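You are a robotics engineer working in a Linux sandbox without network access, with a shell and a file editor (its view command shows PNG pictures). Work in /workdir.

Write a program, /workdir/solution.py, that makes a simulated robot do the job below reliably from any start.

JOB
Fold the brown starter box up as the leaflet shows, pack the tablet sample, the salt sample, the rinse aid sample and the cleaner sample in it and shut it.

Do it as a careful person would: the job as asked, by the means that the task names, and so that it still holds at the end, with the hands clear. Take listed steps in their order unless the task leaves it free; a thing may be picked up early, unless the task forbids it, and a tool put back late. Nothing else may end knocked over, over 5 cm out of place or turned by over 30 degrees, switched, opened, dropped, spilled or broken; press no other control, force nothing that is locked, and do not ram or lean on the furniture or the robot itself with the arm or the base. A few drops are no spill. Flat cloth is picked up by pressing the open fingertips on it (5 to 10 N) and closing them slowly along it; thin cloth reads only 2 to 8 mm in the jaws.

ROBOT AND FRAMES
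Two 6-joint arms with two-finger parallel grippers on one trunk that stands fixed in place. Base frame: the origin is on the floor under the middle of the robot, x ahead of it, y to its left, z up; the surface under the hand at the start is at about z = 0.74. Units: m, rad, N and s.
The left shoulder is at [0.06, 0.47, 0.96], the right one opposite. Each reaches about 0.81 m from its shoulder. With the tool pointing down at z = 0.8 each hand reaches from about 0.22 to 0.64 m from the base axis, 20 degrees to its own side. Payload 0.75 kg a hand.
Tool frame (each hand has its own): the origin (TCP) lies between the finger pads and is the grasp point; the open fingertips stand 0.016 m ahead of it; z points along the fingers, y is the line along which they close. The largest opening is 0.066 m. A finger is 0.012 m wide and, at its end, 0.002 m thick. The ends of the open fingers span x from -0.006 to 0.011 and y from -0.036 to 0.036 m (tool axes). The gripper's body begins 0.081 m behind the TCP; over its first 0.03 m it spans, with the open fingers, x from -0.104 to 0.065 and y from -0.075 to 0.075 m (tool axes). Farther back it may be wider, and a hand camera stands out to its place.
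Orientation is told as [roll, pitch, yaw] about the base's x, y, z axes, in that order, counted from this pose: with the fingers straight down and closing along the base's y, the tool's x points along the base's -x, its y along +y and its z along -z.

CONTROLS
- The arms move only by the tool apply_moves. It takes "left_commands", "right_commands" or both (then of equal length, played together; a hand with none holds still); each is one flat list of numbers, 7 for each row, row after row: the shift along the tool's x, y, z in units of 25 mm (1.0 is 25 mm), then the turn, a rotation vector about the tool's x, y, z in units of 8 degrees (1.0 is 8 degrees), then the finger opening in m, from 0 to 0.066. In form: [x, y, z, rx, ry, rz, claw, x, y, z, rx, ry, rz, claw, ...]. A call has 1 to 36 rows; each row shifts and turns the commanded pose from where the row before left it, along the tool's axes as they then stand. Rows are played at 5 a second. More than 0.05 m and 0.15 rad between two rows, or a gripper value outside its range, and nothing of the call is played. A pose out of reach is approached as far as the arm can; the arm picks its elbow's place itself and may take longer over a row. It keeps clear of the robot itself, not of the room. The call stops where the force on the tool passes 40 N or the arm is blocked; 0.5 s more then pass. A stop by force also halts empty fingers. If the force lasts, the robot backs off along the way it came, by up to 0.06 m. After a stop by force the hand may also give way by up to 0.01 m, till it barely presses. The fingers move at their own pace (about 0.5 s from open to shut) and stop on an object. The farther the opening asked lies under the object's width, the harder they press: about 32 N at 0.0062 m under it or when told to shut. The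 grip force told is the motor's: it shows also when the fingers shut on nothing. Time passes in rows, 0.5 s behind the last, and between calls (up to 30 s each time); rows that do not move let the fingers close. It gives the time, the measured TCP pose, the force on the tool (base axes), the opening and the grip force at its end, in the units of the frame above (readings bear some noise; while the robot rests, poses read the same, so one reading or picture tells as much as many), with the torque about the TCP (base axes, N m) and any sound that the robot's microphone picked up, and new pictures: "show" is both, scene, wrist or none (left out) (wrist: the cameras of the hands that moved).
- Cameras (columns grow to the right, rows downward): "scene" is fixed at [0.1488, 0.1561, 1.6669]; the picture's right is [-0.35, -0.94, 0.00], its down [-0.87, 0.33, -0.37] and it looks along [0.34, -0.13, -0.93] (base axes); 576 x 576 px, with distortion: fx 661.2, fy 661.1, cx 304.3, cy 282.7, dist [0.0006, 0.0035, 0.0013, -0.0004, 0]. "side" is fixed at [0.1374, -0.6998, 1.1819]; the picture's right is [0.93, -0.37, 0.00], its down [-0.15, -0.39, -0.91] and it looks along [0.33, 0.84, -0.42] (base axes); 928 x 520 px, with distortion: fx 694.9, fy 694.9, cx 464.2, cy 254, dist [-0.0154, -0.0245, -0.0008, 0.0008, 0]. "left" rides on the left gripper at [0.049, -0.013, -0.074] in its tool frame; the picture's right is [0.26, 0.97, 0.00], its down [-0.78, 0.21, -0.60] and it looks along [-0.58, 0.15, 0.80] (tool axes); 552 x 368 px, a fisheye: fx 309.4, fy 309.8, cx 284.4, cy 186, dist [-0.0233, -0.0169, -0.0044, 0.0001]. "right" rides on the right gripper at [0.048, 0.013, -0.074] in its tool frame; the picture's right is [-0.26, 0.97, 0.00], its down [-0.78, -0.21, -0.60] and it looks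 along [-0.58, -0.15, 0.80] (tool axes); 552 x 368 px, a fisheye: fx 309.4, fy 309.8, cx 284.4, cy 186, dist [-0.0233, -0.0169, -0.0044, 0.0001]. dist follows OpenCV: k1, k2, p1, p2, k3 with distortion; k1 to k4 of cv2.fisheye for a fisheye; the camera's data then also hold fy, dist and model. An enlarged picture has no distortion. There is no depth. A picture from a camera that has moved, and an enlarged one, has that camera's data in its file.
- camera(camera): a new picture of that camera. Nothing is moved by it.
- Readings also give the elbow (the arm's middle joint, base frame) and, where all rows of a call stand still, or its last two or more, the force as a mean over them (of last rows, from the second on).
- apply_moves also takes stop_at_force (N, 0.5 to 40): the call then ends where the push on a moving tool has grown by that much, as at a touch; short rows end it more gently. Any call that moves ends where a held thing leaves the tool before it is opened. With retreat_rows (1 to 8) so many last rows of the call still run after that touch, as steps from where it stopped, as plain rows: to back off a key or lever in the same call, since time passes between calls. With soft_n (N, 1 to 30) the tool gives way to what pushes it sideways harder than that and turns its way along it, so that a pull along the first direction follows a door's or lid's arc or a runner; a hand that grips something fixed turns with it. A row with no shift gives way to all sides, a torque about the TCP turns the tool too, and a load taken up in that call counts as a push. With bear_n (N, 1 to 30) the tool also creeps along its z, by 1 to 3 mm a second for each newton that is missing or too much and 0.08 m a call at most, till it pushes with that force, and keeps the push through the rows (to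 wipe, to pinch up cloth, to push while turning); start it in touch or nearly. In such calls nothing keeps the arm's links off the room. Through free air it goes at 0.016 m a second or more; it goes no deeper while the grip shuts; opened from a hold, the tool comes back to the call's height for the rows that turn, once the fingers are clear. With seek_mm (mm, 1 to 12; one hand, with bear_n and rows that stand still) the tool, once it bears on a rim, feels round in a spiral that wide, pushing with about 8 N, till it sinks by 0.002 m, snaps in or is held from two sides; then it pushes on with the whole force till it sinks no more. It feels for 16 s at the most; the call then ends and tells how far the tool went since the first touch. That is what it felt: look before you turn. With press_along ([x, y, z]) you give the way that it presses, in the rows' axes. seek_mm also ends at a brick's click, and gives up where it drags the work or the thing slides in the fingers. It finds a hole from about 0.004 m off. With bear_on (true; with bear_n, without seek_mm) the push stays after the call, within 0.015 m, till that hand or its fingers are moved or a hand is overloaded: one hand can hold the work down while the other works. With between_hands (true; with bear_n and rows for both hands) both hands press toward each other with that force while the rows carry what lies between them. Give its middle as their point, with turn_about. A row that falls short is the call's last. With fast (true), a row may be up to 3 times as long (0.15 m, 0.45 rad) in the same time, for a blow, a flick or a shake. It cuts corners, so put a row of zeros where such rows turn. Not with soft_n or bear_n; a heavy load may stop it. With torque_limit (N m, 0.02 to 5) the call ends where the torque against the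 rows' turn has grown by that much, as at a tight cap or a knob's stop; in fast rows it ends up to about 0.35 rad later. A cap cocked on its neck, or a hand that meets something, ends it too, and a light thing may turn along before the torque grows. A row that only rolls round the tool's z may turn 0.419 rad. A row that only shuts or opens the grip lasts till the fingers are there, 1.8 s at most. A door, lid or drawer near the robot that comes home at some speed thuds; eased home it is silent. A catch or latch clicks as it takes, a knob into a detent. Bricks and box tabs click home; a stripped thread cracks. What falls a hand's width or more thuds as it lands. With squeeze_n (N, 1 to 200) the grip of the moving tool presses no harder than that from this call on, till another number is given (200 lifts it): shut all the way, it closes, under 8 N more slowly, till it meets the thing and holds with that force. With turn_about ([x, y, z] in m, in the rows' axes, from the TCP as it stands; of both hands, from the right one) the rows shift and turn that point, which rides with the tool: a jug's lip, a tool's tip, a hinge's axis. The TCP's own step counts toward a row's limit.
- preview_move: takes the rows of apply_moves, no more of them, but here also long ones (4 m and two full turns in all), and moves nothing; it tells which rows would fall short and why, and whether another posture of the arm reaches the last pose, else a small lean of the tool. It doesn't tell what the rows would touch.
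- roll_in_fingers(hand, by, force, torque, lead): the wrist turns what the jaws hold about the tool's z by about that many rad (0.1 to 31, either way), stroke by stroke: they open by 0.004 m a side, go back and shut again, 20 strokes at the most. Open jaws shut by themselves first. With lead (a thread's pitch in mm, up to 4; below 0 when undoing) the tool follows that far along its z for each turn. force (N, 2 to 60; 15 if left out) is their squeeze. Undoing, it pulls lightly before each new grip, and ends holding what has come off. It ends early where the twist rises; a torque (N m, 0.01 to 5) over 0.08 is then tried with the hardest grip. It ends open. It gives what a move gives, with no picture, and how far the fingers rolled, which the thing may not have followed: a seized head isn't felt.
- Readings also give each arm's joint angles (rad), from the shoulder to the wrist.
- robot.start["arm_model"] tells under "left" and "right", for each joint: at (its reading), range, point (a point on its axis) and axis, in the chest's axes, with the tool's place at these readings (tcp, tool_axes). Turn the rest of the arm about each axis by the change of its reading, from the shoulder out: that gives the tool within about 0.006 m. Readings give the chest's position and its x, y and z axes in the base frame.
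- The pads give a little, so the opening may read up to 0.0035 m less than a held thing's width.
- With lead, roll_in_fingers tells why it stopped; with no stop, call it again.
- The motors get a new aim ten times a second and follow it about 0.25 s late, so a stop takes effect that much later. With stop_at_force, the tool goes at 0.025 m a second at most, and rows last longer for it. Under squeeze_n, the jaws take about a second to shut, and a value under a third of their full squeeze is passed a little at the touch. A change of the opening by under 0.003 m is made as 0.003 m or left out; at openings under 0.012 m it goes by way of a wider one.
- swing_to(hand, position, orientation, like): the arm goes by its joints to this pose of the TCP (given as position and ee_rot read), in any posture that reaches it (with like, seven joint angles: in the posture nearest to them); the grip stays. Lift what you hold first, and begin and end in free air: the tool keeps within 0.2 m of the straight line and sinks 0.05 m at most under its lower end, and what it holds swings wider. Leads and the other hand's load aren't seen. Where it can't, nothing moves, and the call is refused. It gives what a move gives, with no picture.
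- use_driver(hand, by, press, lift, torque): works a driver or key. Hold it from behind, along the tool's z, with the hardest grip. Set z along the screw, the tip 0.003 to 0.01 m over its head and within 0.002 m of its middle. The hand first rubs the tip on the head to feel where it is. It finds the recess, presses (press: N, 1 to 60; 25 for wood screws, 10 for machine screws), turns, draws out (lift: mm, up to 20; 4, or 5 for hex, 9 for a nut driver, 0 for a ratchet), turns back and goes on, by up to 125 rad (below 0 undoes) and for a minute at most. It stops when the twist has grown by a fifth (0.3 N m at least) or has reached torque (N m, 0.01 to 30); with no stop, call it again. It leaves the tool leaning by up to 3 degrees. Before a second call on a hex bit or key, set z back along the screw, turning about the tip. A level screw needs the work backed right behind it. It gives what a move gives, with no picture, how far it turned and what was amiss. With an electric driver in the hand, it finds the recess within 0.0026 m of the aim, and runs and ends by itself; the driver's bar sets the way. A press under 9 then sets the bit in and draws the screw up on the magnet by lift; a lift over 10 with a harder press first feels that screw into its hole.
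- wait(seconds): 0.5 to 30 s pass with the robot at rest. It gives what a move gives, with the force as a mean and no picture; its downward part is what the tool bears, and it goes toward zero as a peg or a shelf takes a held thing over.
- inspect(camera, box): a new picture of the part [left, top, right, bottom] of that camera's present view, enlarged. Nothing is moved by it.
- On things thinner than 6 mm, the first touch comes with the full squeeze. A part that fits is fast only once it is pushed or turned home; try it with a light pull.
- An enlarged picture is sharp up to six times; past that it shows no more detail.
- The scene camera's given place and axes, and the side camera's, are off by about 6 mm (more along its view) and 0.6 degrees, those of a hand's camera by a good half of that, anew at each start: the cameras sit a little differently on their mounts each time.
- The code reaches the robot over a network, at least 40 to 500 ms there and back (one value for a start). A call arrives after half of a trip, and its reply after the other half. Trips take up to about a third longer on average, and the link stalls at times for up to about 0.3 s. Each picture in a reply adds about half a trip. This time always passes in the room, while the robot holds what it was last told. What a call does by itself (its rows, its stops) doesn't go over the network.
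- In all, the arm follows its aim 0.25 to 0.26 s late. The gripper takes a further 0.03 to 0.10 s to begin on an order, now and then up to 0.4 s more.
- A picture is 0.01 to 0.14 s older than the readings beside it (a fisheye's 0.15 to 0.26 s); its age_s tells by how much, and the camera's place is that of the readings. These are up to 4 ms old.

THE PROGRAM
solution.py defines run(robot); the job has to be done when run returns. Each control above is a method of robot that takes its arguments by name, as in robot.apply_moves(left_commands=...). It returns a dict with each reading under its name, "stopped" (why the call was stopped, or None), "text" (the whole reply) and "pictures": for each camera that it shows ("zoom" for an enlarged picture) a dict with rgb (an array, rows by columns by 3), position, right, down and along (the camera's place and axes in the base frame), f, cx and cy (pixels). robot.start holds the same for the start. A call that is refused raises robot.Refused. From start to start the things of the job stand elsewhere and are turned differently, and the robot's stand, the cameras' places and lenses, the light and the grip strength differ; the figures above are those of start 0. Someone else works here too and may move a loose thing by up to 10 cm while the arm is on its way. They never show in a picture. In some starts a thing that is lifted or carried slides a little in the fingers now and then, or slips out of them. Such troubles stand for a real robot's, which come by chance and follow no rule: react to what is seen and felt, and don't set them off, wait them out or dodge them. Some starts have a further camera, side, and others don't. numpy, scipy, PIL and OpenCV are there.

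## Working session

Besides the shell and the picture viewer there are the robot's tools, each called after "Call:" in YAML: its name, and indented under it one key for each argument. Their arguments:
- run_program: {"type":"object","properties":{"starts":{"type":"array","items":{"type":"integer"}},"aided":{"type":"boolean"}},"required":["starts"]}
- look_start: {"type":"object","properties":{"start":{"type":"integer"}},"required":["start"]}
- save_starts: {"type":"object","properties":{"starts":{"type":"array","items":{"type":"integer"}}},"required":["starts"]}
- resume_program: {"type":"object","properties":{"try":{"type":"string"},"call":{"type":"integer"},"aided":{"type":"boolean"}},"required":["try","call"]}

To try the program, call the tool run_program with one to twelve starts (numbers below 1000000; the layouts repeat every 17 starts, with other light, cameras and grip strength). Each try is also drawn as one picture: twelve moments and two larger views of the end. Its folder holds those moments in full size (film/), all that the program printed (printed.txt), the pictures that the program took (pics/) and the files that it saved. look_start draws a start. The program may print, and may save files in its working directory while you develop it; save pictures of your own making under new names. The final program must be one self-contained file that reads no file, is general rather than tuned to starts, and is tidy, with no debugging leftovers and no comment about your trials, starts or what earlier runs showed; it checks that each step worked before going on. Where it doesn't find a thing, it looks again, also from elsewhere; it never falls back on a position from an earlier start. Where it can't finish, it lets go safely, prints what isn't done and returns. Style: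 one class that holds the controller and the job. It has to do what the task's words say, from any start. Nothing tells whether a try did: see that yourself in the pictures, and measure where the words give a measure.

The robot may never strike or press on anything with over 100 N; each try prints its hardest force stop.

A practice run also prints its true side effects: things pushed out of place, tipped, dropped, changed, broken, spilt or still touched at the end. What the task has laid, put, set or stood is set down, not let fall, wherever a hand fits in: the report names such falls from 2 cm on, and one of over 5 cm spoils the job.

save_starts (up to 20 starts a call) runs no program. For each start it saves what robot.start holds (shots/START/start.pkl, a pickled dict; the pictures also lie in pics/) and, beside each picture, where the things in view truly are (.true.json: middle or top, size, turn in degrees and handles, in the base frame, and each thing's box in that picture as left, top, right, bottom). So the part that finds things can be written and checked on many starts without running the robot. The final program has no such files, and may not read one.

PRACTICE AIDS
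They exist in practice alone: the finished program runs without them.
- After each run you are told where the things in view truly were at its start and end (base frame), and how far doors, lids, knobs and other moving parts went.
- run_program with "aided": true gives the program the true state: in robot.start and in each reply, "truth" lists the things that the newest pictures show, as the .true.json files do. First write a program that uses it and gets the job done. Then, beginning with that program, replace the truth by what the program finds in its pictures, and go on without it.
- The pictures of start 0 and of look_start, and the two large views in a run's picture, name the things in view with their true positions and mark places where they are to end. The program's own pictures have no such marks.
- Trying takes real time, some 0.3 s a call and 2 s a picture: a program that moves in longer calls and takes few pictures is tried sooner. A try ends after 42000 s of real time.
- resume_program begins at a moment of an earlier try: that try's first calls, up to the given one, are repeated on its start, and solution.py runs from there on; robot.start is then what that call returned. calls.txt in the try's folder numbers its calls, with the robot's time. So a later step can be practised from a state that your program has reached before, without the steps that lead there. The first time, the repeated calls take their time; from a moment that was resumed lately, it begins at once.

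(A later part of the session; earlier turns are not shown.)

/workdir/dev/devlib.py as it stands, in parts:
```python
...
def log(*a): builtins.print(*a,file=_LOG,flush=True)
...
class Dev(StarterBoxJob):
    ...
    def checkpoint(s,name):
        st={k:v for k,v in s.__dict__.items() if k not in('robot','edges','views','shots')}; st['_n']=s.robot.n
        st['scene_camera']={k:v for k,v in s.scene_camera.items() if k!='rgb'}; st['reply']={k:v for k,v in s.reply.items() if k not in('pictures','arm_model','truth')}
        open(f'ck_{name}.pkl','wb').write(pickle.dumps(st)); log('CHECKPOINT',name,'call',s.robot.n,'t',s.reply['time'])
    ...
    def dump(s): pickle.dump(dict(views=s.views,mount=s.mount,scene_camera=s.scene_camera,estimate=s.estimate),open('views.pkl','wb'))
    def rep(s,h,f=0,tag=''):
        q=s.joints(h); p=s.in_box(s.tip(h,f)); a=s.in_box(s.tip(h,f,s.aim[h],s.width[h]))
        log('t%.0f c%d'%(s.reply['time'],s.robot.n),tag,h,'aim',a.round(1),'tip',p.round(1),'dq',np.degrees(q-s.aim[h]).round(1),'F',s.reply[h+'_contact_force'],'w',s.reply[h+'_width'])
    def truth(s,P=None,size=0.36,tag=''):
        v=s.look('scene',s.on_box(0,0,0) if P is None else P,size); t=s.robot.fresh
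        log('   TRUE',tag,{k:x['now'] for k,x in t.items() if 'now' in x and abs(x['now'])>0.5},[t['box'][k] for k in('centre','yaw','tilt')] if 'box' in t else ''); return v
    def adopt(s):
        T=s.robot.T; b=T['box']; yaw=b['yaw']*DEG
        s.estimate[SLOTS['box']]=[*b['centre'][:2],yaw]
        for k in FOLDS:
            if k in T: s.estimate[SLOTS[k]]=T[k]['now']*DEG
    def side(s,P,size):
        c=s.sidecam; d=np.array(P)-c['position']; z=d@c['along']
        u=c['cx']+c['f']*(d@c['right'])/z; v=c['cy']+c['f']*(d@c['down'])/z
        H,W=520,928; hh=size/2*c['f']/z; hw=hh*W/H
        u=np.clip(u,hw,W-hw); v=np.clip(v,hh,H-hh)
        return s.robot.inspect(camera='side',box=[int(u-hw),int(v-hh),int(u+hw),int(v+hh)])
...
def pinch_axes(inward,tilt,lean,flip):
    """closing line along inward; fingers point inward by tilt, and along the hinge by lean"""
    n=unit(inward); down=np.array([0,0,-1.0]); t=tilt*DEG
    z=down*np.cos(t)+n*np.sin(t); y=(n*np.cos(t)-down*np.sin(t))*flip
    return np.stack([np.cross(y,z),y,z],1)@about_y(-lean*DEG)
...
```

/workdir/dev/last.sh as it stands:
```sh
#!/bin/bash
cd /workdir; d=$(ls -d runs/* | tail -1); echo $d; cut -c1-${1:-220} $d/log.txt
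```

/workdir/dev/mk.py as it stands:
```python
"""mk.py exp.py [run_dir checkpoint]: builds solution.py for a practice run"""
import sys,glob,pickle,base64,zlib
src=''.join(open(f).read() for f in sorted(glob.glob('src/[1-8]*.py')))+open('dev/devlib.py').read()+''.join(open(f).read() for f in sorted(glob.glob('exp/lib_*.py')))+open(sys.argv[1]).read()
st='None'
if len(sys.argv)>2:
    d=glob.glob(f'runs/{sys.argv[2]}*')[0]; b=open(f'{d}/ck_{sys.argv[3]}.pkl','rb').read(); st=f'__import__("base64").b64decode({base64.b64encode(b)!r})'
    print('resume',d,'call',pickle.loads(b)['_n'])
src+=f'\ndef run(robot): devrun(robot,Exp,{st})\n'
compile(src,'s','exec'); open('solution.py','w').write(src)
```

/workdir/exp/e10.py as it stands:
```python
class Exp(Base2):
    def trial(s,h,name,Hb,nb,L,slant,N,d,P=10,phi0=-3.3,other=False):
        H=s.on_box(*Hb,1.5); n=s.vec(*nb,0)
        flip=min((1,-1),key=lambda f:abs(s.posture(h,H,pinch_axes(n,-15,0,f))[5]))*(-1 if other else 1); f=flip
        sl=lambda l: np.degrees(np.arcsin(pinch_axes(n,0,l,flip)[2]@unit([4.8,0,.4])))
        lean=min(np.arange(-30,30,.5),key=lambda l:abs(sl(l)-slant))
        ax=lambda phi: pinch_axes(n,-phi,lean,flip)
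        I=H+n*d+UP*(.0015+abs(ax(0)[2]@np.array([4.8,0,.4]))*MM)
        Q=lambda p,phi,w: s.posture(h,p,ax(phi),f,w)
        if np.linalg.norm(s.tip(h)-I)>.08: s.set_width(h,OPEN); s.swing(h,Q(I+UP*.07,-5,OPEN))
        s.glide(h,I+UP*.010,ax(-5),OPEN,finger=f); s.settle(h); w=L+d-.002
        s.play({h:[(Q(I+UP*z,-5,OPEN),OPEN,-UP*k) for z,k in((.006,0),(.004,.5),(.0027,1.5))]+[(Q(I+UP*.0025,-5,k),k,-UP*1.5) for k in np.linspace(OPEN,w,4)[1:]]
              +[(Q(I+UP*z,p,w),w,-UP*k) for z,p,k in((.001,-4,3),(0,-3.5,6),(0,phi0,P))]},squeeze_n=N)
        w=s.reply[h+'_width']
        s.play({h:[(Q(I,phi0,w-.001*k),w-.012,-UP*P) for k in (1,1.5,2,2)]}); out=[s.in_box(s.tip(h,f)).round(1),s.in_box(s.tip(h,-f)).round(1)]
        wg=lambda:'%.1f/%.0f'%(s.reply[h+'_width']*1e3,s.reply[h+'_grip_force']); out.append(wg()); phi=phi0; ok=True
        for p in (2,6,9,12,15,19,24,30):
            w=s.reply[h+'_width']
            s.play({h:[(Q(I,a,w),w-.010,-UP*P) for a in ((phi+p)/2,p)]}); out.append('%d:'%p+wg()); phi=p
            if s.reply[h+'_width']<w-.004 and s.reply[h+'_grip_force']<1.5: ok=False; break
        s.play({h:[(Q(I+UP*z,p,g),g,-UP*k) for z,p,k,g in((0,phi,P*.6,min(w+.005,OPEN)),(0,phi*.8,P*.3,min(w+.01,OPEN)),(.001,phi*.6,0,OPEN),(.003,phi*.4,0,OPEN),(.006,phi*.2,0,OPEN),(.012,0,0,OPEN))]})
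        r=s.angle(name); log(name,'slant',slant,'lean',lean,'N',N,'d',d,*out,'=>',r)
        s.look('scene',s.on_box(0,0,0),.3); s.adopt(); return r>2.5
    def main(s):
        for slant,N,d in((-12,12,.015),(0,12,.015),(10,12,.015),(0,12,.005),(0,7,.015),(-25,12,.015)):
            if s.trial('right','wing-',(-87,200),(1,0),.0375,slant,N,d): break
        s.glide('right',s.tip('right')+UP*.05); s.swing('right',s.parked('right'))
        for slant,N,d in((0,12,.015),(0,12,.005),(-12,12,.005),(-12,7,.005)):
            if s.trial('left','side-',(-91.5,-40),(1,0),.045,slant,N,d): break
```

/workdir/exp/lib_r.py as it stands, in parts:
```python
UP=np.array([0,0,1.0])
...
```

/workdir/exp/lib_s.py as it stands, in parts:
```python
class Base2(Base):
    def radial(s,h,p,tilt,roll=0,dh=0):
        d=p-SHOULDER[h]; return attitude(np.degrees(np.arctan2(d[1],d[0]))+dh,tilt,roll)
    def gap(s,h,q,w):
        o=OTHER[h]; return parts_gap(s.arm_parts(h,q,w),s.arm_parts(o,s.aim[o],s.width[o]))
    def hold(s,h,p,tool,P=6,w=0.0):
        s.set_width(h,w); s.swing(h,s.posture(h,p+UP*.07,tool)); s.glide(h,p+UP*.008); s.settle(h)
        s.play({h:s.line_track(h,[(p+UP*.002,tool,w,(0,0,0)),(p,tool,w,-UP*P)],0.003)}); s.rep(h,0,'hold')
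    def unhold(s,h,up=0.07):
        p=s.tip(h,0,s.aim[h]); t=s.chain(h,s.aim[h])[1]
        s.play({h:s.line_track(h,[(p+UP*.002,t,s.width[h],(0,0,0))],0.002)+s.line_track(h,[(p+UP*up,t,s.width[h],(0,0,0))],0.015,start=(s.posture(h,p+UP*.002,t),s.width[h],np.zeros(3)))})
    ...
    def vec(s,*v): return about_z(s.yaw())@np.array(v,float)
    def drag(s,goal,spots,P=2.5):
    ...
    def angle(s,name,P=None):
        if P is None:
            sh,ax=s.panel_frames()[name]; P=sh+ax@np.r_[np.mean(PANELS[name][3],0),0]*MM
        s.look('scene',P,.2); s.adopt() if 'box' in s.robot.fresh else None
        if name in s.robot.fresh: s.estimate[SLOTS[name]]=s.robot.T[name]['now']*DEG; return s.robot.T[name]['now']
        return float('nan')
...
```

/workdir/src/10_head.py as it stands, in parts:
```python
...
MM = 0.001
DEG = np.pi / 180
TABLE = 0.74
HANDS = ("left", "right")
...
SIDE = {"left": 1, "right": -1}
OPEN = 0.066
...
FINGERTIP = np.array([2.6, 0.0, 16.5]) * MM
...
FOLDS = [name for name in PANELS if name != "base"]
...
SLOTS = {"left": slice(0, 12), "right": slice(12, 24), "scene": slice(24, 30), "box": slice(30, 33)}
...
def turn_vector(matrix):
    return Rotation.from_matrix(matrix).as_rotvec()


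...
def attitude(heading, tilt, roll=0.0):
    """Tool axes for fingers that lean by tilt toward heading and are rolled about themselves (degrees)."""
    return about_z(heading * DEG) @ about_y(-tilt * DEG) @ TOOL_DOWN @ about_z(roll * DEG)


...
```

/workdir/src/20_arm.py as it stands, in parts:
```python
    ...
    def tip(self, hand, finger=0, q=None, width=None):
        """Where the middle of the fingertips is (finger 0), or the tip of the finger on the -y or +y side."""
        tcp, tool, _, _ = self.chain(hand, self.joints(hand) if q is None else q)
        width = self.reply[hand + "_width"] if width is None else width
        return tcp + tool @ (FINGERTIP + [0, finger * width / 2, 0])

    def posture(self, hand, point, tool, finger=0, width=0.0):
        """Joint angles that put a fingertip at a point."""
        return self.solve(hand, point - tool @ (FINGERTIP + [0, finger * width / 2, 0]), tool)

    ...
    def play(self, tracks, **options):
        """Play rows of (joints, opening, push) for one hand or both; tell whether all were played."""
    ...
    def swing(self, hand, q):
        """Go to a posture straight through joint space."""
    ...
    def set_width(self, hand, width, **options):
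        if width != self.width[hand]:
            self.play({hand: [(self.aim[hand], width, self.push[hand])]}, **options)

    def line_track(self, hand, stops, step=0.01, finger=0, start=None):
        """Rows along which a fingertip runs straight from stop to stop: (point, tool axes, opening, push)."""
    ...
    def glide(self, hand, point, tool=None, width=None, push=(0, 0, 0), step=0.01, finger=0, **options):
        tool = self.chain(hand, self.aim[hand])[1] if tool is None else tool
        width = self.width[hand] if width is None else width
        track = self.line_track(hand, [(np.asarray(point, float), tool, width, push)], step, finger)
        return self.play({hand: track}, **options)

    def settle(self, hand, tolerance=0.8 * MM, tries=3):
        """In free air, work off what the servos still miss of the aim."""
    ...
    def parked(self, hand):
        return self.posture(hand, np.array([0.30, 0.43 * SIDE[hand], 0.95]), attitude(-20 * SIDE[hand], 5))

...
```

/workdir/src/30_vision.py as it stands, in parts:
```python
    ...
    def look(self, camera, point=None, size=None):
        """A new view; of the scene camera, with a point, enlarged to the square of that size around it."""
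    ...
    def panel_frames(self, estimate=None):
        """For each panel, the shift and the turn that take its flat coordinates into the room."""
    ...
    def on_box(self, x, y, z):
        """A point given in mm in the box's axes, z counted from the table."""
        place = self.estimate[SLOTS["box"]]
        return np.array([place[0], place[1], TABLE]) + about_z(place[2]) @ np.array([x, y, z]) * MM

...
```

Call:
resume_program:
  try: "018_start3"
  call: 181
  aided: true

```text
start 3: the program ran to its end; ended at 350 s after 64 calls; force stops 2, the hardest at 48 N; side effects: starter box left side is still touched; picture: runs/025_start3/film.png
truly, at the start (base frame, m): brown starter box middle [0.395, -0.025, 0.741], turned 179.0 degrees; tablet sample middle [0.606, -0.083, 0.749], turned 175.0 degrees; brown starter box inside top [0.395, -0.026, 0.743], turned 179.0 degrees; salt sample middle [0.604, 0.042, 0.749], turned -166.0 degrees; rinse aid sample middle [0.677, -0.167, 0.749], turned -104.0 degrees; cleaner sample middle [0.595, -0.258, 0.749], turned 136.0 degrees; brown starter box front wall middle [0.396, 0.07, 0.741], turned to -0.0 degrees (shut 90.0, open 0.0); brown starter box wall top middle [0.396, 0.096, 0.741], turned to -0.0 degrees (shut 90.0, open 0.0); brown starter box right front ear middle [0.282, 0.074, 0.741], turned to -0.0 degrees (shut 90.0, open 0.0); brown starter box lid middle [0.392, -0.208, 0.741], turned to -0.0 degrees (shut 90.0, open 0.0); brown starter box inner wall middle [0.397, 0.121, 0.741], turned to 0.0 degrees (shut 90.0, open 0.0); brown starter box right side middle [0.28, -0.023, 0.741], turned to 0.0 degrees (shut 90.0, open 0.0); brown starter box lid flap middle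 [0.391, -0.292, 0.741], turned to 0.0 degrees (shut 90.0, open 0.0); brown starter box right lid wing middle [0.288, -0.209, 0.741], turned to 0.0 degrees (shut 90.0, open 0.0); brown starter box back wall middle [0.393, -0.119, 0.741], turned to -0.0 degrees (shut 90.0, open 0.0); brass hose adapter middle [0.358, 0.212, 0.759], turned -90.0 degrees
truly, at the end (base frame, m): brown starter box middle [0.362, -0.019, 0.742], turned 173.0 degrees; tablet sample middle [0.606, -0.083, 0.749], turned 175.0 degrees; brown starter box inside top [0.362, -0.02, 0.743], turned 173.0 degrees; salt sample middle [0.604, 0.042, 0.749], turned -166.0 degrees; rinse aid sample middle [0.677, -0.167, 0.749], turned -104.0 degrees; cleaner sample middle [0.595, -0.258, 0.749], turned 136.0 degrees; brown starter box left front ear middle [0.487, 0.063, 0.742], turned to 0.4 degrees (shut 90.0, open 0.0); brown starter box left side middle [0.475, -0.033, 0.741], turned to -0.1 degrees (shut 90.0, open 0.0); brown starter box front wall middle [0.374, 0.075, 0.742], turned to 0.0 degrees (shut 90.0, open 0.0); brown starter box wall top middle [0.377, 0.101, 0.742], turned to -0.0 degrees (shut 90.0, open 0.0); brown starter box inner wall middle [0.38, 0.126, 0.742], turned to -0.0 degrees (shut 90.0, open 0.0); brown starter box left back ear middle [0.463, -0.126, 0.742], turned to 0.0 degrees (shut 90.0, open 0.0); brown starter box back wall middle [0.35, -0.112, 0.742], turned to -0.0 degrees (shut 90.0, open 0.0); brown starter box right side middle [0.27, -0.007, 0.764], turned to 86.5 degrees (shut 90.0, open 0.0); brown starter box right front ear middle [0.275, 0.089, 0.764], turned to -13.1 degrees (shut 90.0, open 0.0); blue coil middle [0.446, 0.229, 0.755], turned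 -83.0 degrees
truly, parts that move: brown starter box front wall turns from 90 (shut) to 0 (open) degrees: -0 at the start, -0 to -0 on the way, 0 at the end; brown starter box wall top turns from 90 (shut) to 0 (open) degrees: -0 at the start, -0 to -0 on the way, -0 at the end; brown starter box right front ear turns from 90 (shut) to 0 (open) degrees: -0 at the start, -13.1 to -0 on the way, -13.1 at the end; brown starter box lid turns from 90 (shut) to 0 (open) degrees: -0 at the start, -0 to 0.1 on the way, 0 at the end; brown starter box inner wall turns from 90 (shut) to 0 (open) degrees: 0 at the start, 0 to 0 on the way, -0 at the end; brown starter box right side turns from 90 (shut) to 0 (open) degrees: 0 at the start, 0 to 86.8 on the way, 86.5 at the end; brown starter box lid flap turns from 90 (shut) to 0 (open) degrees: 0 at the start, 0 to 0.1 on the way, 0.1 at the end; brown starter box right lid wing turns from 90 (shut) to 0 (open) degrees: 0 at the start, 0 to 0 on the way, 0 at the end
```

```bash
cd /workdir && dev/last.sh 220
```

```text
runs/025_start3
wing- slant -12 lean 7.0 N 12 d 0.015 [-74.8 203.9   1.8] [-124.   203.8   -0.5] 49.2/10 2:49.0/10 6:48.8/10 9:48.3/10 12:38.0/0 => 0.4
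wing- slant 0 lean -5.0 N 12 d 0.015 [-74.3 202.4   1.5] [-124.6  202.8   -1.3] 50.4/10 2:49.7/10 6:49.5/9 9:49.0/10 12:48.8/10 15:48.3/9 19:41.4/5 24:34.5/8 30:34.0/10 => 11.2
   TEXT call 214 left hand out of reach, approached as far as the arm can: row 6 (row 6: joint 2 at its end (1 is at the shoulder); short by 0.009 m and 0.0 rad)
   TEXT call 215 left hand out of reach, approached as far as the arm can: row 1 (row 1: joint 2 at its end (1 is at the shoulder); short by 0.02 m and 0.017 rad)
   TEXT call 216 left hand out of reach, approached as far as the arm can: row 1 (row 1: joint 2 at its end (1 is at the shoulder); short by 0.009 m and 0.017 rad)
   TEXT call 217 left hand out of reach, approached as far as the arm can: row 1 (row 1: joint 2 at its end (1 is at the shoulder); short by 0.029 m and 0.035 rad)
   TEXT call 218 left hand out of reach, approached as far as the arm can: row 1 (row 1: joint 2 at its end (1 is at the shoulder); short by 0.019 m and 0.035 rad)
side- slant 0 lean -5.0 N 12 d 0.015 [-63.3 -57.    6.2] [-116.9  -57.1    1.7] 53.8/0 2:43.5/0 => -0.0
   TEXT call 221 left hand out of reach, approached as far as the arm can: row 1 (row 1: joint 2 at its end (1 is at the shoulder); short by 0.007 m and 0.017 rad)
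   TEXT call 222 left hand out of reach, approached as far as the arm can: row 1 (row 1: joint 2 at its end (1 is at the shoulder); short by 0.009 m and 0.052 rad)
   TEXT call 223 left hand out of reach, approached as far as the arm can: row 1 (row 1: joint 2 at its end (1 is at the shoulder); short by 0.033 m and 0.087 rad)
   TEXT call 224 left hand out of reach, approached as far as the arm can: row 1 (row 1: joint 2 at its end (1 is at the shoulder); short by 0.031 m and 0.052 rad)
   TEXT call 225 left hand out of reach, approached as far as the arm can: row 1 (row 1: joint 2 at its end (1 is at the shoulder); short by 0.033 m and 0.052 rad)
   STOP call 226 stopped in row 2 (left hand): the force on the tool passed its limit at 48 N (the readings are from after the stop); the commanded pose is now the mea
   TEXT call 227 left hand out of reach, approached as far as the arm can: row 3 (row 3: joint 2 at its end (1 is at the shoulder); short by 0.009 m and 0.017 rad)
side- slant 0 lean -5.0 N 12 d 0.005 [-65.6 -55.8   2.9] [-119.   -55.7    1.5] 53.4/1 2:43.7/2 6:35.0/3 9:30.4/0 => 0.0
   TEXT call 230 left hand out of reach, approached as far as the arm can: row 1 (row 1: joint 2 at its end (1 is at the shoulder); short by 0.004 m and 0.052 rad)
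   TEXT call 231 left hand out of reach, approached as far as the arm can: row 2 (row 2: joint 2 at its end (1 is at the shoulder); short by 0.004 m and 0.122 rad)
   TEXT call 232 left hand out of reach, approached as far as the arm can: row 1 (row 1: joint 2 at its end (1 is at the shoulder); short by 0.028 m and 0.07 rad)
   TEXT call 233 left hand out of reach, approached as far as the arm can: row 1 (row 1: joint 2 at its end (1 is at the shoulder); short by 0.024 m and 0.035 rad)
   STOP call 234 stopped in row 2 (left hand): the force on the tool passed its limit at 46 N (the readings are from after the stop); the commanded pose is now the mea
side- slant -12 lean 7.0 N 12 d 0.005 [-79.9 -54.    1.6] [-139.2  -54.9    0.3] 59.3/10 2:59.3/10 6:55.9/0 9:47.8/1 => 0.7
   TEXT call 239 left hand out of reach, approached as far as the arm can: row 1 (row 1: joint 2 at its end (1 is at the shoulder); short by 0.004 m and 0.052 rad)
   TEXT call 240 left hand out of reach, approached as far as the arm can: row 1 (row 1: joint 2 at its end (1 is at the shoulder); short by 0.009 m and 0.052 rad)
   TEXT call 241 left hand out of reach, approached as far as the arm can: row 1 (row 1: joint 2 at its end (1 is at the shoulder); short by 0.031 m and 0.07 rad)
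   TEXT call 242 left hand out of reach, approached as far as the arm can: row 1 (row 1: joint 2 at its end (1 is at the shoulder); short by 0.03 m and 0.052 rad)
   TEXT call 243 left hand out of reach, approached as far as the arm can: row 1 (row 1: joint 2 at its end (1 is at the shoulder); short by 0.023 m and 0.035 rad)
side- slant -12 lean 7.0 N 7 d 0.005 [-74.1 -60.1   4.5] [-129.9  -60.9    1.9] 55.9/0 2:46.9/0 => -0.1
```

```bash
cd /workdir && python3 - <<'EOF'
p='exp/e10.py'; t=open(p).read()
t=t.replace("P=10,phi0=-3.3,other=False","P2,P=9,phi0=-3.3,other=False")
t=t.replace("for p in (2,6,9,12,15,19,24,30):","for p in (0,6,12,18,24,30):")
t=t.replace("s.play({h:[(Q(I,a,w),w-.010,-UP*P) for a in ((phi+p)/2,p)]}); out.append('%d:'%p+wg()); phi=p","s.play({h:[(Q(I,a,w),w-.010,-UP*np.interp(a,(phi0,0),(P,P2))) for a in np.linspace(phi,p,5)[1:]]}); out.append('%d:'%p+wg()+'/F%.0f,%.0f'%(s.reply[h+'_contact_force'][2],np.linalg.norm(s.reply[h+'_contact_force']))); phi=p")
t=t.replace("for z,p,k,g in((0,phi,P*.6,","for z,p,k,g in((0,phi,P,w-.01),(0,phi,P*.6,")
t=t[:t.index("    def main")]+'''    def main(s):
        for slant,N,d,P2 in((-12,9,.017,16),(-12,9,.017,20),(0,9,.017,16)):
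            if s.trial('right','wing-',(-87,200),(1,0),.0375,slant,N,d,P2): break
        s.glide('right',s.tip('right')+UP*.05); s.swing('right',s.parked('right'))
        s.drag((0.34,0.0,np.pi),{'left':(0,-30),'right':(0,170)})
        for h in HANDS: s.swing(h,s.parked(h))
        s.truth(); s.adopt()
        for slant,N,d,P2 in((-12,9,.015,15),(-12,9,.015,19),(-5,9,.015,15)):
            if s.trial('left','side-',(-91.5,-50),(1,0),.045,slant,N,d,P2): break
        s.glide('left',s.tip('left')+UP*.05); s.swing('left',s.parked('left')); s.truth(); s.checkpoint('far')
'''
open(p,'w').write(t)
EOF
python3 dev/mk.py exp/e10.py 018 dragged
```

```text
resume runs/018_start3 call 181
```

Call:
resume_program:
  try: "018_start3"
  call: 181
  aided: true

```text
start 3: the program ran to its end; ended at 370 s after 66 calls; force stops 0; side effects: none; picture: runs/026_start3/film.png
truly, at the start (base frame, m): brown starter box middle [0.395, -0.025, 0.741], turned 179.0 degrees; tablet sample middle [0.606, -0.083, 0.749], turned 175.0 degrees; brown starter box inside top [0.395, -0.026, 0.743], turned 179.0 degrees; salt sample middle [0.604, 0.042, 0.749], turned -166.0 degrees; rinse aid sample middle [0.677, -0.167, 0.749], turned -104.0 degrees; cleaner sample middle [0.595, -0.258, 0.749], turned 136.0 degrees; brown starter box front wall middle [0.396, 0.07, 0.741], turned to -0.0 degrees (shut 90.0, open 0.0); brown starter box wall top middle [0.396, 0.096, 0.741], turned to -0.0 degrees (shut 90.0, open 0.0); brown starter box right front ear middle [0.282, 0.074, 0.741], turned to -0.0 degrees (shut 90.0, open 0.0); brown starter box lid middle [0.392, -0.208, 0.741], turned to -0.0 degrees (shut 90.0, open 0.0); brown starter box inner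 wall middle [0.397, 0.121, 0.741], turned to 0.0 degrees (shut 90.0, open 0.0); brown starter box right side middle [0.28, -0.023, 0.741], turned to 0.0 degrees (shut 90.0, open 0.0); brown starter box lid flap middle [0.391, -0.292, 0.741], turned to 0.0 degrees (shut 90.0, open 0.0); brown starter box right lid wing middle [0.288, -0.209, 0.741], turned to 0.0 degrees (shut 90.0, open 0.0); brown starter box back wall middle [0.393, -0.119, 0.741], turned to -0.0 degrees (shut 90.0, open 0.0); brass hose adapter middle [0.358, 0.212, 0.759], turned -90.0 degrees
truly, at the end (base frame, m): brown starter box middle [0.345, -0.003, 0.742], turned -178.0 degrees; tablet sample middle [0.606, -0.083, 0.749], turned 175.0 degrees; brown starter box inside top [0.345, -0.004, 0.743], turned -178.0 degrees; salt sample middle [0.604, 0.042, 0.749], turned -166.0 degrees; rinse aid sample middle [0.677, -0.167, 0.749], turned -104.0 degrees; cleaner sample middle [0.595, -0.258, 0.749], turned 136.0 degrees; green flow restrictor middle [0.353, 0.33, 0.746], turned -90.0 degrees; inlet valve body middle [0.452, 0.44, 0.765], turned -90.0 degrees; yellow strainer middle [0.348, 0.275, 0.75], turned -90.0 degrees; brown starter box lid flap middle [0.356, -0.27, 0.742], turned to 0.2 degrees (shut 90.0, open 0.0); orange coil middle [0.446, 0.311, 0.755], turned -95.0 degrees; bamboo tray middle [0.423, -0.563, 0.751], turned -90.0 degrees; steel plunger middle [0.433, 0.588, 0.765], turned -90.0 degrees; brass hose adapter middle [0.358, 0.212, 0.759], turned -90.0 degrees; plunger block middle [0.433, 0.61, 0.748], turned -90.0 degrees; brown starter box right lid wing middle [0.249, -0.193, 0.742], turned to 0.0 degrees (shut 90.0, open 0.0)
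truly, parts that move: brown starter box front wall turns from 90 (shut) to 0 (open) degrees: -0 at the start, -0 to -0 on the way, 0 at the end; brown starter box wall top turns from 90 (shut) to 0 (open) degrees: -0 at the start, -0 to -0 on the way, -0 at the end; brown starter box right front ear turns from 90 (shut) to 0 (open) degrees: -0 at the start, -13.1 to -0 on the way, -13.1 at the end; brown starter box lid turns from 90 (shut) to 0 (open) degrees: -0 at the start, -0 to -0 on the way, 0 at the end; brown starter box inner wall turns from 90 (shut) to 0 (open) degrees: 0 at the start, 0 to 0 on the way, -0 at the end; brown starter box right side turns from 90 (shut) to 0 (open) degrees: 0 at the start, 0 to 86.8 on the way, 86.7 at the end; brown starter box lid flap turns from 90 (shut) to 0 (open) degrees: 0 at the start, 0 to 0.2 on the way, 0.2 at the end; brown starter box right lid wing turns from 90 (shut) to 0 (open) degrees: 0 at the start, 0 to 0 on the way, 0 at the end
```

```bash
cd /workdir && dev/last.sh 260
```

```text
runs/026_start3
wing- slant -12 lean 7.0 N 9 d 0.017 [-71.9 202.5   1.9] [-123.6  202.3   -0.7] 51.7/6 0:51.5/6/F23,26 6:41.4/0/F26,26 => 0.4
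wing- slant -12 lean 7.0 N 9 d 0.017 [-72.3 202.8   2.1] [-126.1  202.4   -0.6] 53.8/7 0:53.6/7/F31,35 6:53.1/10/F31,35 12:52.4/7/F30,35 18:51.5/8/F30,34 24:50.1/9/F32,34 30:48.8/9/F32,32 => 19.8
t321 c215 hold left aim [ -0.  -30.    3.5] tip [  0.4 -31.9   3.1] dq [ 0.1 -0.1  0.3 -0.  -0.   0. ] F [-1.2, 2.3, 11.8] w 0.0
t331 c219 hold right aim [ -0.  170.    3.5] tip [  0.4 170.7   3.3] dq [ 0.1 -0.   0.1 -0.6 -0.   0.6] F [0.2, 0.0, 12.2] w 0.0
drag miss {'left': array([-4.7, -3.5,  0. ]), 'right': array([-1.8,  2.1, -0. ])} [[8.2, -11.0, -2.4], [8.3, 5.4, -3.8]]
drag miss {'left': array([-1.1, -2.4,  0. ]), 'right': array([ 1.5, -1.5, -0. ])} [[-2.8, 7.4, 7.5], [1.1, -0.2, 1.4]]
   TRUE  {} [[0.346, 0.0, 0.742], 180.0, 0]
side- slant -12 lean 7.0 N 9 d 0.015 [-81.7 -53.6   1.9] [-137.7  -53.4   -0.6] 56.1/7 0:55.9/7/F22,28 6:55.7/6/F22,28 12:55.2/8/F21,27 18:54.5/6/F23,27 24:53.6/8/F24,27 30:52.9/9/F23,27 => 14.1
   TRUE  {} [[0.345, -0.003, 0.742], -178.0, 0]
CHECKPOINT far call 247 t 369.6
```

```bash
cd /workdir && cat > exp/lib_t.py <<'EOF'
Z3=np.zeros(3)
class Base3(Base2):
    def ease(s,qs):
        qs=np.degrees(np.array(qs))
        lo=np.array([-110,-60,42,-100,22,-150]); hi=np.array([110,60,150,100,112,150])
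        return (np.maximum(lo-qs,0)+np.maximum(qs-hi,0)).max(0).sum()
    def straddle(s,h,n,stops,slant=0.0):
        """stops: (point, phi, width, finger(+1 inner,-1 outer)); picks flip and lean"""
        best=None
        for flip in (1,-1):
            for lean in range(-40,41,2):
                qs=[s.posture(h,p,pinch_axes(n,-phi,lean,flip),flip*k,w) for p,phi,w,k in stops]
                c=s.ease(qs)+.15*abs(lean+5)+.02*np.abs(np.degrees(np.array(qs)[:,5])).max()
                if best is None or c<best[0]: best=(c,flip,lean,s.ease(qs))
        _,flip,lean,e=best; log('straddle',h,'flip',flip,'lean',lean,'ease %.0f'%e)
        return (lambda phi: pinch_axes(n,-phi,lean,flip)),flip
    def run(s,h,stops,f=0,step=.005,**o):
        tr=s.line_track(h,stops,step,f)
        g=min(s.gap(h,q,w) for q,_,_ in tr[::4]+tr[-1:])
        if g[0]<0.01: log('   GAP',g)
        return s.play({h:tr},**o)
    def enter(s,h,p,tool,w,f=0,up=.07):
        s.set_width(h,w); s.swing(h,s.posture(h,p+UP*up,tool,f,w)); s.run(h,[(p,tool,w,Z3)],f,.012)
    def holdat(s,h,x,y,P=5,tilt=15,roll=0):
        p=s.on_box(x,y,3); s.hold(h,p,s.radial(h,p,tilt,roll),P)
    def overfold(s,h,name,Hb,nb,L,top,dwell):
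        H=s.on_box(*Hb,1.5); n=s.vec(*nb,0); r=L-.011; a0=np.degrees(s.estimate[SLOTS[name]][0])
        arc=lambda a,r:H+(-n*np.cos(a*DEG)+UP*np.sin(a*DEG))*r
        low=max(arc(a0,L)[2]-.012,TABLE+.003); p0=arc(a0,L)-n*.008; p0[2]=low
        drop=arc(a0,L)[2]-low
        plan=[(p0,-15,Z3)]+[(arc(a,L)+n*.008-UP*drop,-15+15*min(1,(a-a0)/(90-a0)),n*1.5) for a in np.linspace(a0,80,6)]+[(arc(a,r)+UP*.002*(a>140),0,n*1.5*(a<140)) for a in np.linspace(100,top,6)]
        ax,f=s.straddle(h,n,[(p,phi,OPEN,-1) for p,phi,_ in plan])
        s.enter(h,p0,ax(-15),OPEN,-f); s.settle(h)
        for part in (plan[1:3],plan[3:7],plan[7:]):
            s.run(h,[(p,ax(phi),OPEN,F) for p,phi,F in part],-f,.004); s.rep(h,-f,'sweep %s'%s.angle(name,H))
        s.robot.wait(seconds=dwell); log('held',s.angle(name,H))
        s.run(h,[(p,ax(0),OPEN,Z3) for p in (arc(min(top,135),r),arc(90,r),arc(50,r),arc(50,r)+UP*.05)],-f,.008)
        log('rest',name,s.angle(name,H))
    def ear(s,h,name,top=120,dwell=5):
        sg=1 if name[-1]=='+' else -1; e=-1 if name.startswith('ear') else 1
        sh,A=s.panel_frames()['side'+name[-1]]; a0=np.degrees(s.estimate[SLOTS[name]][0])
        pt=lambda a,r=30,u=30: sh+A@np.array([sg*(91.5+u),e*(68+r*np.cos(a*DEG)),r*np.sin(a*DEG)])*MM
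        pts=[pt(a0-40,42)]+[pt(a) for a in np.linspace(a0-10,top,7)]
        best=None
        for tilt in range(0,41,5):
            for roll in (0,):
                tool=s.radial(h,pts[3],tilt,roll); c=s.ease([s.posture(h,p,tool) for p in pts])+.1*tilt
                if best is None or c<best[0]: best=(c,tilt,tool)
        tool=best[2]; s.enter(h,pts[0],tool,0.0)
        s.run(h,[(p,tool,0.0,Z3) for p in pts[1:]],0,.005); s.rep(h,0,'%s tilt %d at %s'%(name,best[1],s.angle(name,pts[3])))
        s.robot.wait(seconds=dwell)
        s.run(h,[(p,tool,0.0,Z3) for p in (pt(top-30),pt(top-60),pt(top-60)+UP*.06)],0,.01)
        log('rest',name,s.angle(name,pts[3]),s.robot.T['side'+name[-1]]['now'])
    def park(s,h): s.swing(h,s.parked(h))
    def survey(s):
        for p in((70,-90),(-70,-90),(70,80),(-70,80),(0,220)): s.look('scene',s.on_box(*p,20),.2)
        s.look('scene',s.on_box(0,0,0),.3); s.adopt(); log('STATE',{k:s.robot.T[k]['now'] for k in FOLDS if k in s.robot.T},s.robot.T['box']['centre'],s.robot.T['box']['yaw'])
EOF
cat > exp/e11.py <<'EOF'
class Exp(Base3):
    def main(s):
        s.survey(); s.holdat('right',0,190)
        s.overfold('left','side-',(-91.5,-30),(1,0),.045,140,20)
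        s.ear('left','ear-'); s.ear('left','ear+'); s.park('left'); s.unhold('right'); s.park('right')
        s.holdat('left',0,-45); s.ear('right','rear-'); s.ear('right','rear+'); s.park('right'); s.unhold('left'); s.park('left')
        s.survey(); s.side(s.on_box(0,0,20),.3); s.checkpoint('ears')
EOF
python3 dev/mk.py exp/e11.py 026 far
```

```text
resume runs/026_start3 call 247
```

Call:
resume_program:
  try: "026_start3"
  call: 247
  aided: true

```text
start 3: the program ran to its end; ended at 380 s after 13 calls; force stops 0; side effects: starter box lid is still touched; picture: runs/027_start3/film.png
truly, at the start (base frame, m): brown starter box middle [0.395, -0.025, 0.741], turned 179.0 degrees; tablet sample middle [0.606, -0.083, 0.749], turned 175.0 degrees; brown starter box inside top [0.395, -0.026, 0.743], turned 179.0 degrees; salt sample middle [0.604, 0.042, 0.749], turned -166.0 degrees; rinse aid sample middle [0.677, -0.167, 0.749], turned -104.0 degrees; cleaner sample middle [0.595, -0.258, 0.749], turned 136.0 degrees; brown starter box front wall middle [0.396, 0.07, 0.741], turned to -0.0 degrees (shut 90.0, open 0.0); brown starter box wall top middle [0.396, 0.096, 0.741], turned to -0.0 degrees (shut 90.0, open 0.0); brown starter box right front ear middle [0.282, 0.074, 0.741], turned to -0.0 degrees (shut 90.0, open 0.0); brown starter box lid middle [0.392, -0.208, 0.741], turned to -0.0 degrees (shut 90.0, open 0.0); brown starter box inner wall middle [0.397, 0.121, 0.741], turned to 0.0 degrees (shut 90.0, open 0.0); brown starter box right side middle [0.28, -0.023, 0.741], turned to 0.0 degrees (shut 90.0, open 0.0); brown starter box lid flap middle [0.391, -0.292, 0.741], turned to 0.0 degrees (shut 90.0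, open 0.0); brown starter box right lid wing middle [0.288, -0.209, 0.741], turned to 0.0 degrees (shut 90.0, open 0.0); brown starter box back wall middle [0.393, -0.119, 0.741], turned to -0.0 degrees (shut 90.0, open 0.0); brass hose adapter middle [0.358, 0.212, 0.759], turned -90.0 degrees
truly, at the end (base frame, m): brown starter box middle [0.345, -0.003, 0.742], turned -178.0 degrees; tablet sample middle [0.606, -0.083, 0.749], turned 175.0 degrees; brown starter box inside top [0.345, -0.004, 0.743], turned -178.0 degrees; salt sample middle [0.604, 0.042, 0.749], turned -166.0 degrees; rinse aid sample middle [0.677, -0.167, 0.749], turned -104.0 degrees; cleaner sample middle [0.595, -0.258, 0.749], turned 136.0 degrees; brown starter box lid middle [0.353, -0.186, 0.741], turned to 0.0 degrees (shut 90.0, open 0.0); brown starter box lid flap middle [0.356, -0.27, 0.742], turned to 0.2 degrees (shut 90.0, open 0.0); brown starter box left side middle [0.458, 0.002, 0.747], turned to 14.1 degrees (shut 90.0, open 0.0); brown starter box right lid wing middle [0.249, -0.193, 0.741], turned to 0.0 degrees (shut 90.0, open 0.0); brown starter box back wall middle [0.349, -0.097, 0.741], turned to -0.0 degrees (shut 90.0, open 0.0); brown starter box left front ear middle [0.454, 0.099, 0.747], turned to 0.0 degrees (shut 90.0, open 0.0); brown starter box left lid wing middle [0.456, -0.184, 0.747], turned to 19.8 degrees (shut 90.0, open 0.0); brown starter box right back ear middle [0.25, -0.1, 0.764], turned to -13.1 degrees (shut 90.0, open 0.0); brown starter box left back ear middle [0.462, -0.091, 0.747], turned to 0.0 degrees (shut 90.0, open 0.0); brown starter box front wall middle [0.341, 0.092, 0.742], turned to 0.0 degrees (shut 90.0, open 0.0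)
truly, parts that move: brown starter box front wall turns from 90 (shut) to 0 (open) degrees: -0 at the start, -0 to -0 on the way, 0 at the end; brown starter box wall top turns from 90 (shut) to 0 (open) degrees: -0 at the start, -0 to -0 on the way, -0 at the end; brown starter box right front ear turns from 90 (shut) to 0 (open) degrees: -0 at the start, -13.1 to -0 on the way, -13.1 at the end; brown starter box lid turns from 90 (shut) to 0 (open) degrees: -0 at the start, -0 to -0 on the way, 0 at the end; brown starter box inner wall turns from 90 (shut) to 0 (open) degrees: 0 at the start, 0 to 0 on the way, -0 at the end; brown starter box right side turns from 90 (shut) to 0 (open) degrees: 0 at the start, 0 to 86.8 on the way, 86.7 at the end; brown starter box lid flap turns from 90 (shut) to 0 (open) degrees: 0 at the start, 0 to 0.2 on the way, 0.2 at the end; brown starter box right lid wing turns from 90 (shut) to 0 (open) degrees: 0 at the start, 0 to 0 on the way, 0 at the end
EXC
```

```bash
cd /workdir && dev/last.sh 260
```

```text
runs/027_start3
STATE {'flap': 0.2, 'wing+': 0.0} [0.345, -0.003, 0.742] -178.0
t378 c259 hold right aim [ -0. 190.   3.] tip [  0.3 190.8   3.3] dq [-0.  -0.2  0.2 -0.1 -0.1  0. ] F [-3.4, -4.7, 18.3] w 0.0
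straddle left flip 1 lean -22 ease 0
Traceback (most recent call last):
  File "solution.py", line 755, in devrun
    try: d.main()
         ~~~~~~^^
  File "solution.py", line 988, in main
    s.overfold('left','side-',(-91.5,-30),(1,0),.045,140,20)
    ~~~~~~~~~~^^^^^^^^^^^^^^^^^^^^^^^^^^^^^^^^^^^^^^^^^^^^^^
  File "solution.py", line 960, in overfold
    s.enter(h,p0,ax(-15),OPEN,-f); s.settle(h)
    ~~~~~~~^^^^^^^^^^^^^^^^^^^^^^
  File "solution.py", line 950, in enter
    s.set_width(h,w); s.swing(h,s.posture(h,p+UP*up,tool,f,w)); s.run(h,[(p,tool,w,Z3)],f,.012)
                                                                ~~~~~^^^^^^^^^^^^^^^^^^^^^^^^^^
  File "solution.py", line 946, in run
    g=min(s.gap(h,q,w) for q,_,_ in tr[::4]+tr[-1:])
  File "solution.py", line 946, in <genexpr>
    g=min(s.gap(h,q,w) for q,_,_ in tr[::4]+tr[-1:])
                    ^
NameError: name 'w' is not defined
```

```bash
cd /workdir && python3 - <<'EOF'
p='exp/lib_t.py'; t=open(p).read()
t=t.replace("for q,_,_ in tr[::4]","for q,w,_ in tr[::4]")
i=t.index("    def survey(s):")
t=t[:i]+'''    def survey(s,z=130,ys=(-70,130)):
        for h,y in zip(HANDS,ys):
            p=s.on_box(0,y,z); s.swing(h,s.posture(h,p,s.radial(h,p,30)))
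        for c in('left','right','scene'): s.look(c)
        s.adopt(); log('STATE',{k:s.robot.T[k]['now'] for k in FOLDS if k in s.robot.T},s.robot.T['box']['centre'],s.robot.T['box']['yaw'])
'''
open(p,'w').write(t)
EOF
sed -i "s/s.park('right'); s.unhold('left'); s.park('left')/s.unhold('left')/" exp/e11.py; python3 dev/mk.py exp/e11.py 026 far
```

```text
resume runs/026_start3 call 247
```

Call:
resume_program:
  try: "026_start3"
  call: 247
  aided: true

```text
start 3: the program ran to its end; ended at 509 s after 71 calls; force stops 1, the hardest at 40 N; side effects: none; picture: runs/028_start3/film.png
truly, at the start (base frame, m): brown starter box middle [0.395, -0.025, 0.741], turned 179.0 degrees; tablet sample middle [0.606, -0.083, 0.749], turned 175.0 degrees; brown starter box inside top [0.395, -0.026, 0.743], turned 179.0 degrees; salt sample middle [0.604, 0.042, 0.749], turned -166.0 degrees; rinse aid sample middle [0.677, -0.167, 0.749], turned -104.0 degrees; cleaner sample middle [0.595, -0.258, 0.749], turned 136.0 degrees; brown starter box front wall middle [0.396, 0.07, 0.741], turned to -0.0 degrees (shut 90.0, open 0.0); brown starter box wall top middle [0.396, 0.096, 0.741], turned to -0.0 degrees (shut 90.0, open 0.0); brown starter box right front ear middle [0.282, 0.074, 0.741], turned to -0.0 degrees (shut 90.0, open 0.0); brown starter box lid middle [0.392, -0.208, 0.741], turned to -0.0 degrees (shut 90.0, open 0.0); brown starter box inner wall middle [0.397, 0.121, 0.741], turned to 0.0 degrees (shut 90.0, open 0.0); brown starter box right side middle [0.28, -0.023, 0.741], turned to 0.0 degrees (shut 90.0, open 0.0); brown starter box lid flap middle [0.391, -0.292, 0.741], turned to 0.0 degrees (shut 90.0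, open 0.0); brown starter box right lid wing middle [0.288, -0.209, 0.741], turned to 0.0 degrees (shut 90.0, open 0.0); brown starter box back wall middle [0.393, -0.119, 0.741], turned to -0.0 degrees (shut 90.0, open 0.0); brass hose adapter middle [0.358, 0.212, 0.759], turned -90.0 degrees
truly, at the end (base frame, m): brown starter box middle [0.333, 0.005, 0.742], turned -172.0 degrees; tablet sample middle [0.606, -0.083, 0.749], turned 175.0 degrees; brown starter box inside top [0.333, 0.003, 0.743], turned -172.0 degrees; salt sample middle [0.604, 0.042, 0.749], turned -166.0 degrees; rinse aid sample middle [0.677, -0.167, 0.749], turned -104.0 degrees; cleaner sample middle [0.595, -0.258, 0.749], turned 136.0 degrees; brown starter box front wall middle [0.319, 0.098, 0.742], turned to 0.9 degrees (shut 90.0, open 0.0); brown starter box wall top middle [0.315, 0.124, 0.742], turned to 0.0 degrees (shut 90.0, open 0.0); brown starter box right front ear middle [0.221, 0.085, 0.764], turned to -13.0 degrees (shut 90.0, open 0.0); brown starter box right side middle [0.241, -0.009, 0.764], turned to 87.0 degrees (shut 90.0, open 0.0); brown starter box inner wall middle [0.312, 0.149, 0.743], turned to -0.0 degrees (shut 90.0, open 0.0); brown starter box left front ear middle [0.418, 0.114, 0.764], turned to 18.4 degrees (shut 90.0, open 0.0); brown starter box left side middle [0.439, 0.021, 0.758], turned to 47.2 degrees (shut 90.0, open 0.0); brown starter box back wall middle [0.347, -0.088, 0.741], turned to -0.0 degrees (shut 90.0, open 0.0); brown starter box lid middle [0.36, -0.176, 0.742], turned to 0.0 degrees (shut 90.0, open 0.0); brown starter box right back ear middle [0.256, -0.101, 0.764], turned to 1.8 degrees (shut 90.0, open 0.0)
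truly, parts that move: brown starter box front wall turns from 90 (shut) to 0 (open) degrees: -0 at the start, -0.1 to 1 on the way, 0.9 at the end; brown starter box wall top turns from 90 (shut) to 0 (open) degrees: -0 at the start, -0 to -0 on the way, 0 at the end; brown starter box right front ear turns from 90 (shut) to 0 (open) degrees: -0 at the start, -13.1 to -0 on the way, -13 at the end; brown starter box lid turns from 90 (shut) to 0 (open) degrees: -0 at the start, -0 to 4.4 on the way, 0 at the end; brown starter box inner wall turns from 90 (shut) to 0 (open) degrees: 0 at the start, 0 to 0 on the way, -0 at the end; brown starter box right side turns from 90 (shut) to 0 (open) degrees: 0 at the start, 0 to 112.6 on the way, 87 at the end; brown starter box lid flap turns from 90 (shut) to 0 (open) degrees: 0 at the start, 0 to 0.2 on the way, 0.2 at the end; brown starter box right lid wing turns from 90 (shut) to 0 (open) degrees: 0 at the start, 0 to 0.1 on the way, 0.1 at the end
```

```bash
cd /workdir && dev/last.sh 260
```

```text
runs/028_start3
STATE {'front': 0.0, 'top': -0.0, 'inner': -0.0, 'back': -0.0, 'lid': 0.0, 'flap': 0.2, 'side+': 86.7, 'ear+': -13.1, 'rear+': -13.1, 'wing+': 0.0, 'wing-': 19.8} [0.345, -0.003, 0.742] -178.0
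t380 c258 hold right aim [ -0. 190.   3.] tip [  0.9 190.6   3. ] dq [-0.1 -0.1  0.2  0.4 -0.  -0.7] F [-1.5, -1.2, 19.4] w 0.0
straddle left flip 1 lean -22 ease 0
t389 c265 sweep 23.2 left aim [-129.3  -23.3   12.7] tip [-133.5  -27.1    9.9] dq [ 0.6  0.6 -0.7 -0.1  0.6 -0.1] F [19.6, -11.1, -6.9] w 0.066
t392 c267 sweep 40.6 left aim [-114.3  -14.4   36.4] tip [-129.1  -23.6   34.4] dq [ 1.8  0.5 -0.6 -0.2  0.6 -0.5] F [18.7, -9.0, -6.6] w 0.066
t395 c269 sweep 82.5 left aim [-88.5 -16.1  23.4] tip [-101.2  -18.7   25.6] dq [ 1.2  0.2 -0.7  0.2 -0.1 -0.1] F [3.8, -1.4, 5.8] w 0.066
held 83.2
rest side- 47.7
t434 c278 ear- tilt 0 at 18.4 left aim [-96.3 -50.9  41.2] tip [-97.6 -51.7  41.7] dq [ 0.  -0.1  0.1  0.3 -0.1  0. ] F [-10.4, 12.9, 2.5] w 0.0
rest ear- 18.4 47.7
   TEXT call 283 left hand out of reach, approached as far as the arm can: row 1 (row 1: the arm would meet the robot's body; short by 0.007 m and 0.0 rad)
   TEXT call 284 left hand out of reach, approached as far as the arm can: row 1 (row 1: the arm would meet the robot's body; short by 0.013 m and 0.017 rad)
t446 c285 ear+ tilt 0 at -13.1 left aim [126.3 -92.8  93.9] tip [126.3 -92.8  93.9] dq [0. 0. 0. 0. 0. 0.] F [0.4, 1.0, 4.0] w 0.0
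rest ear+ -13.1 86.7
t469 c297 hold left aim [ -0. -45.   3.] tip [  1.8 -48.1   2.7] dq [-0.  -0.2  0.4 -0.2  0.4  0.5] F [-6.5, 12.0, 19.1] w 0.0
   GAP (0.0, 2, 5)
t478 c301 rear- tilt 0 at 127.4 right aim [-96.6  47.   41.2] tip [-107.4   55.9   45.9] dq [-1.1 -0.6  0.2 -0.8 -0.4 -0. ] F [-10.9, -16.7, 3.5] w 0.0
   GAP (0.0, 2, 5)
rest rear- 74.7 47.3
   TEXT call 306 right hand out of reach, approached as far as the arm can: row 5 (row 5: the arm would meet the robot's body; short by 0.006 m and 0.0 rad)
   GAP (0.0, 5, 5)
t496 c308 rear+ tilt 0 at 2.5 right aim [87.4 59.2 32.9] tip [87.4 74.5 23.7] dq [-1.2  0.5  1.4  0.1  0.3  3.6] F [-10.7, -24.2, 3.7] w 0.0
   GAP (0.0, 5, 5)
rest rear+ 1.8 87.0
   STOP call 313 stopped (left hand): the force on the tool passed its limit at 40 N (the readings are from after the stop); the commanded pose is now the measured one
STATE {'front': 0.9, 'top': 0.0, 'inner': -0.0, 'back': -0.0, 'lid': 0.0, 'flap': 0.2, 'side+': 87.0, 'ear+': -13.0, 'rear+': 1.8, 'wing+': 0.1, 'side-': 47.2, 'ear-': 18.4, 'rear-': 74.7, 'wing-': 19.8} [0.333, 0.005, 0.742] -172.0
CHECKPOINT ears call 318 t 508.7
```

```bash
cd /workdir && cat > exp/e12.py <<'EOF'
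import re
class Exp(Base3):
    def main(s):
        out=[]
        for h in HANDS: s.park(h)
        for h in HANDS:
          for y in (0.3,0.2,0.1,0.0,-0.1):
            for z in (0.742,0.80,0.90):
              for tilt,roll in((0,0),(0,90),(25,0)):
                if h=='right' and (y not in(0.2,0.0) or z>.75): continue
                p=np.array([0.33,y*SIDE[h],z]); tool=attitude(-SIDE[h]*90,tilt,roll*SIDE[h]*-1)
                tcp=p-tool@FINGERTIP; a,A=s.sent[h]
                rows=[*(A.T@(tcp+[0,0,.05]-a)/.025),*(turn_vector(A.T@tool)/(8*DEG)),OPEN, *(tool.T@[0,0,-.05]/.025),0,0,0,OPEN]
                for k in range(1): rows+=[*(tool.T@[-.2,0,0]/.025),0,0,0,OPEN]
                r=s.robot.r.preview_move(**{h+'_commands':[float(v) for v in rows]})
                t=r['text']; out.append((h,y,z,tilt,roll,t))
        pickle.dump(out,open('prev.pkl','wb'))
        for o in out[:3]: log(o)
EOF
python3 dev/mk.py exp/e12.py 026 far
```

```text
resume runs/026_start3 call 247
```

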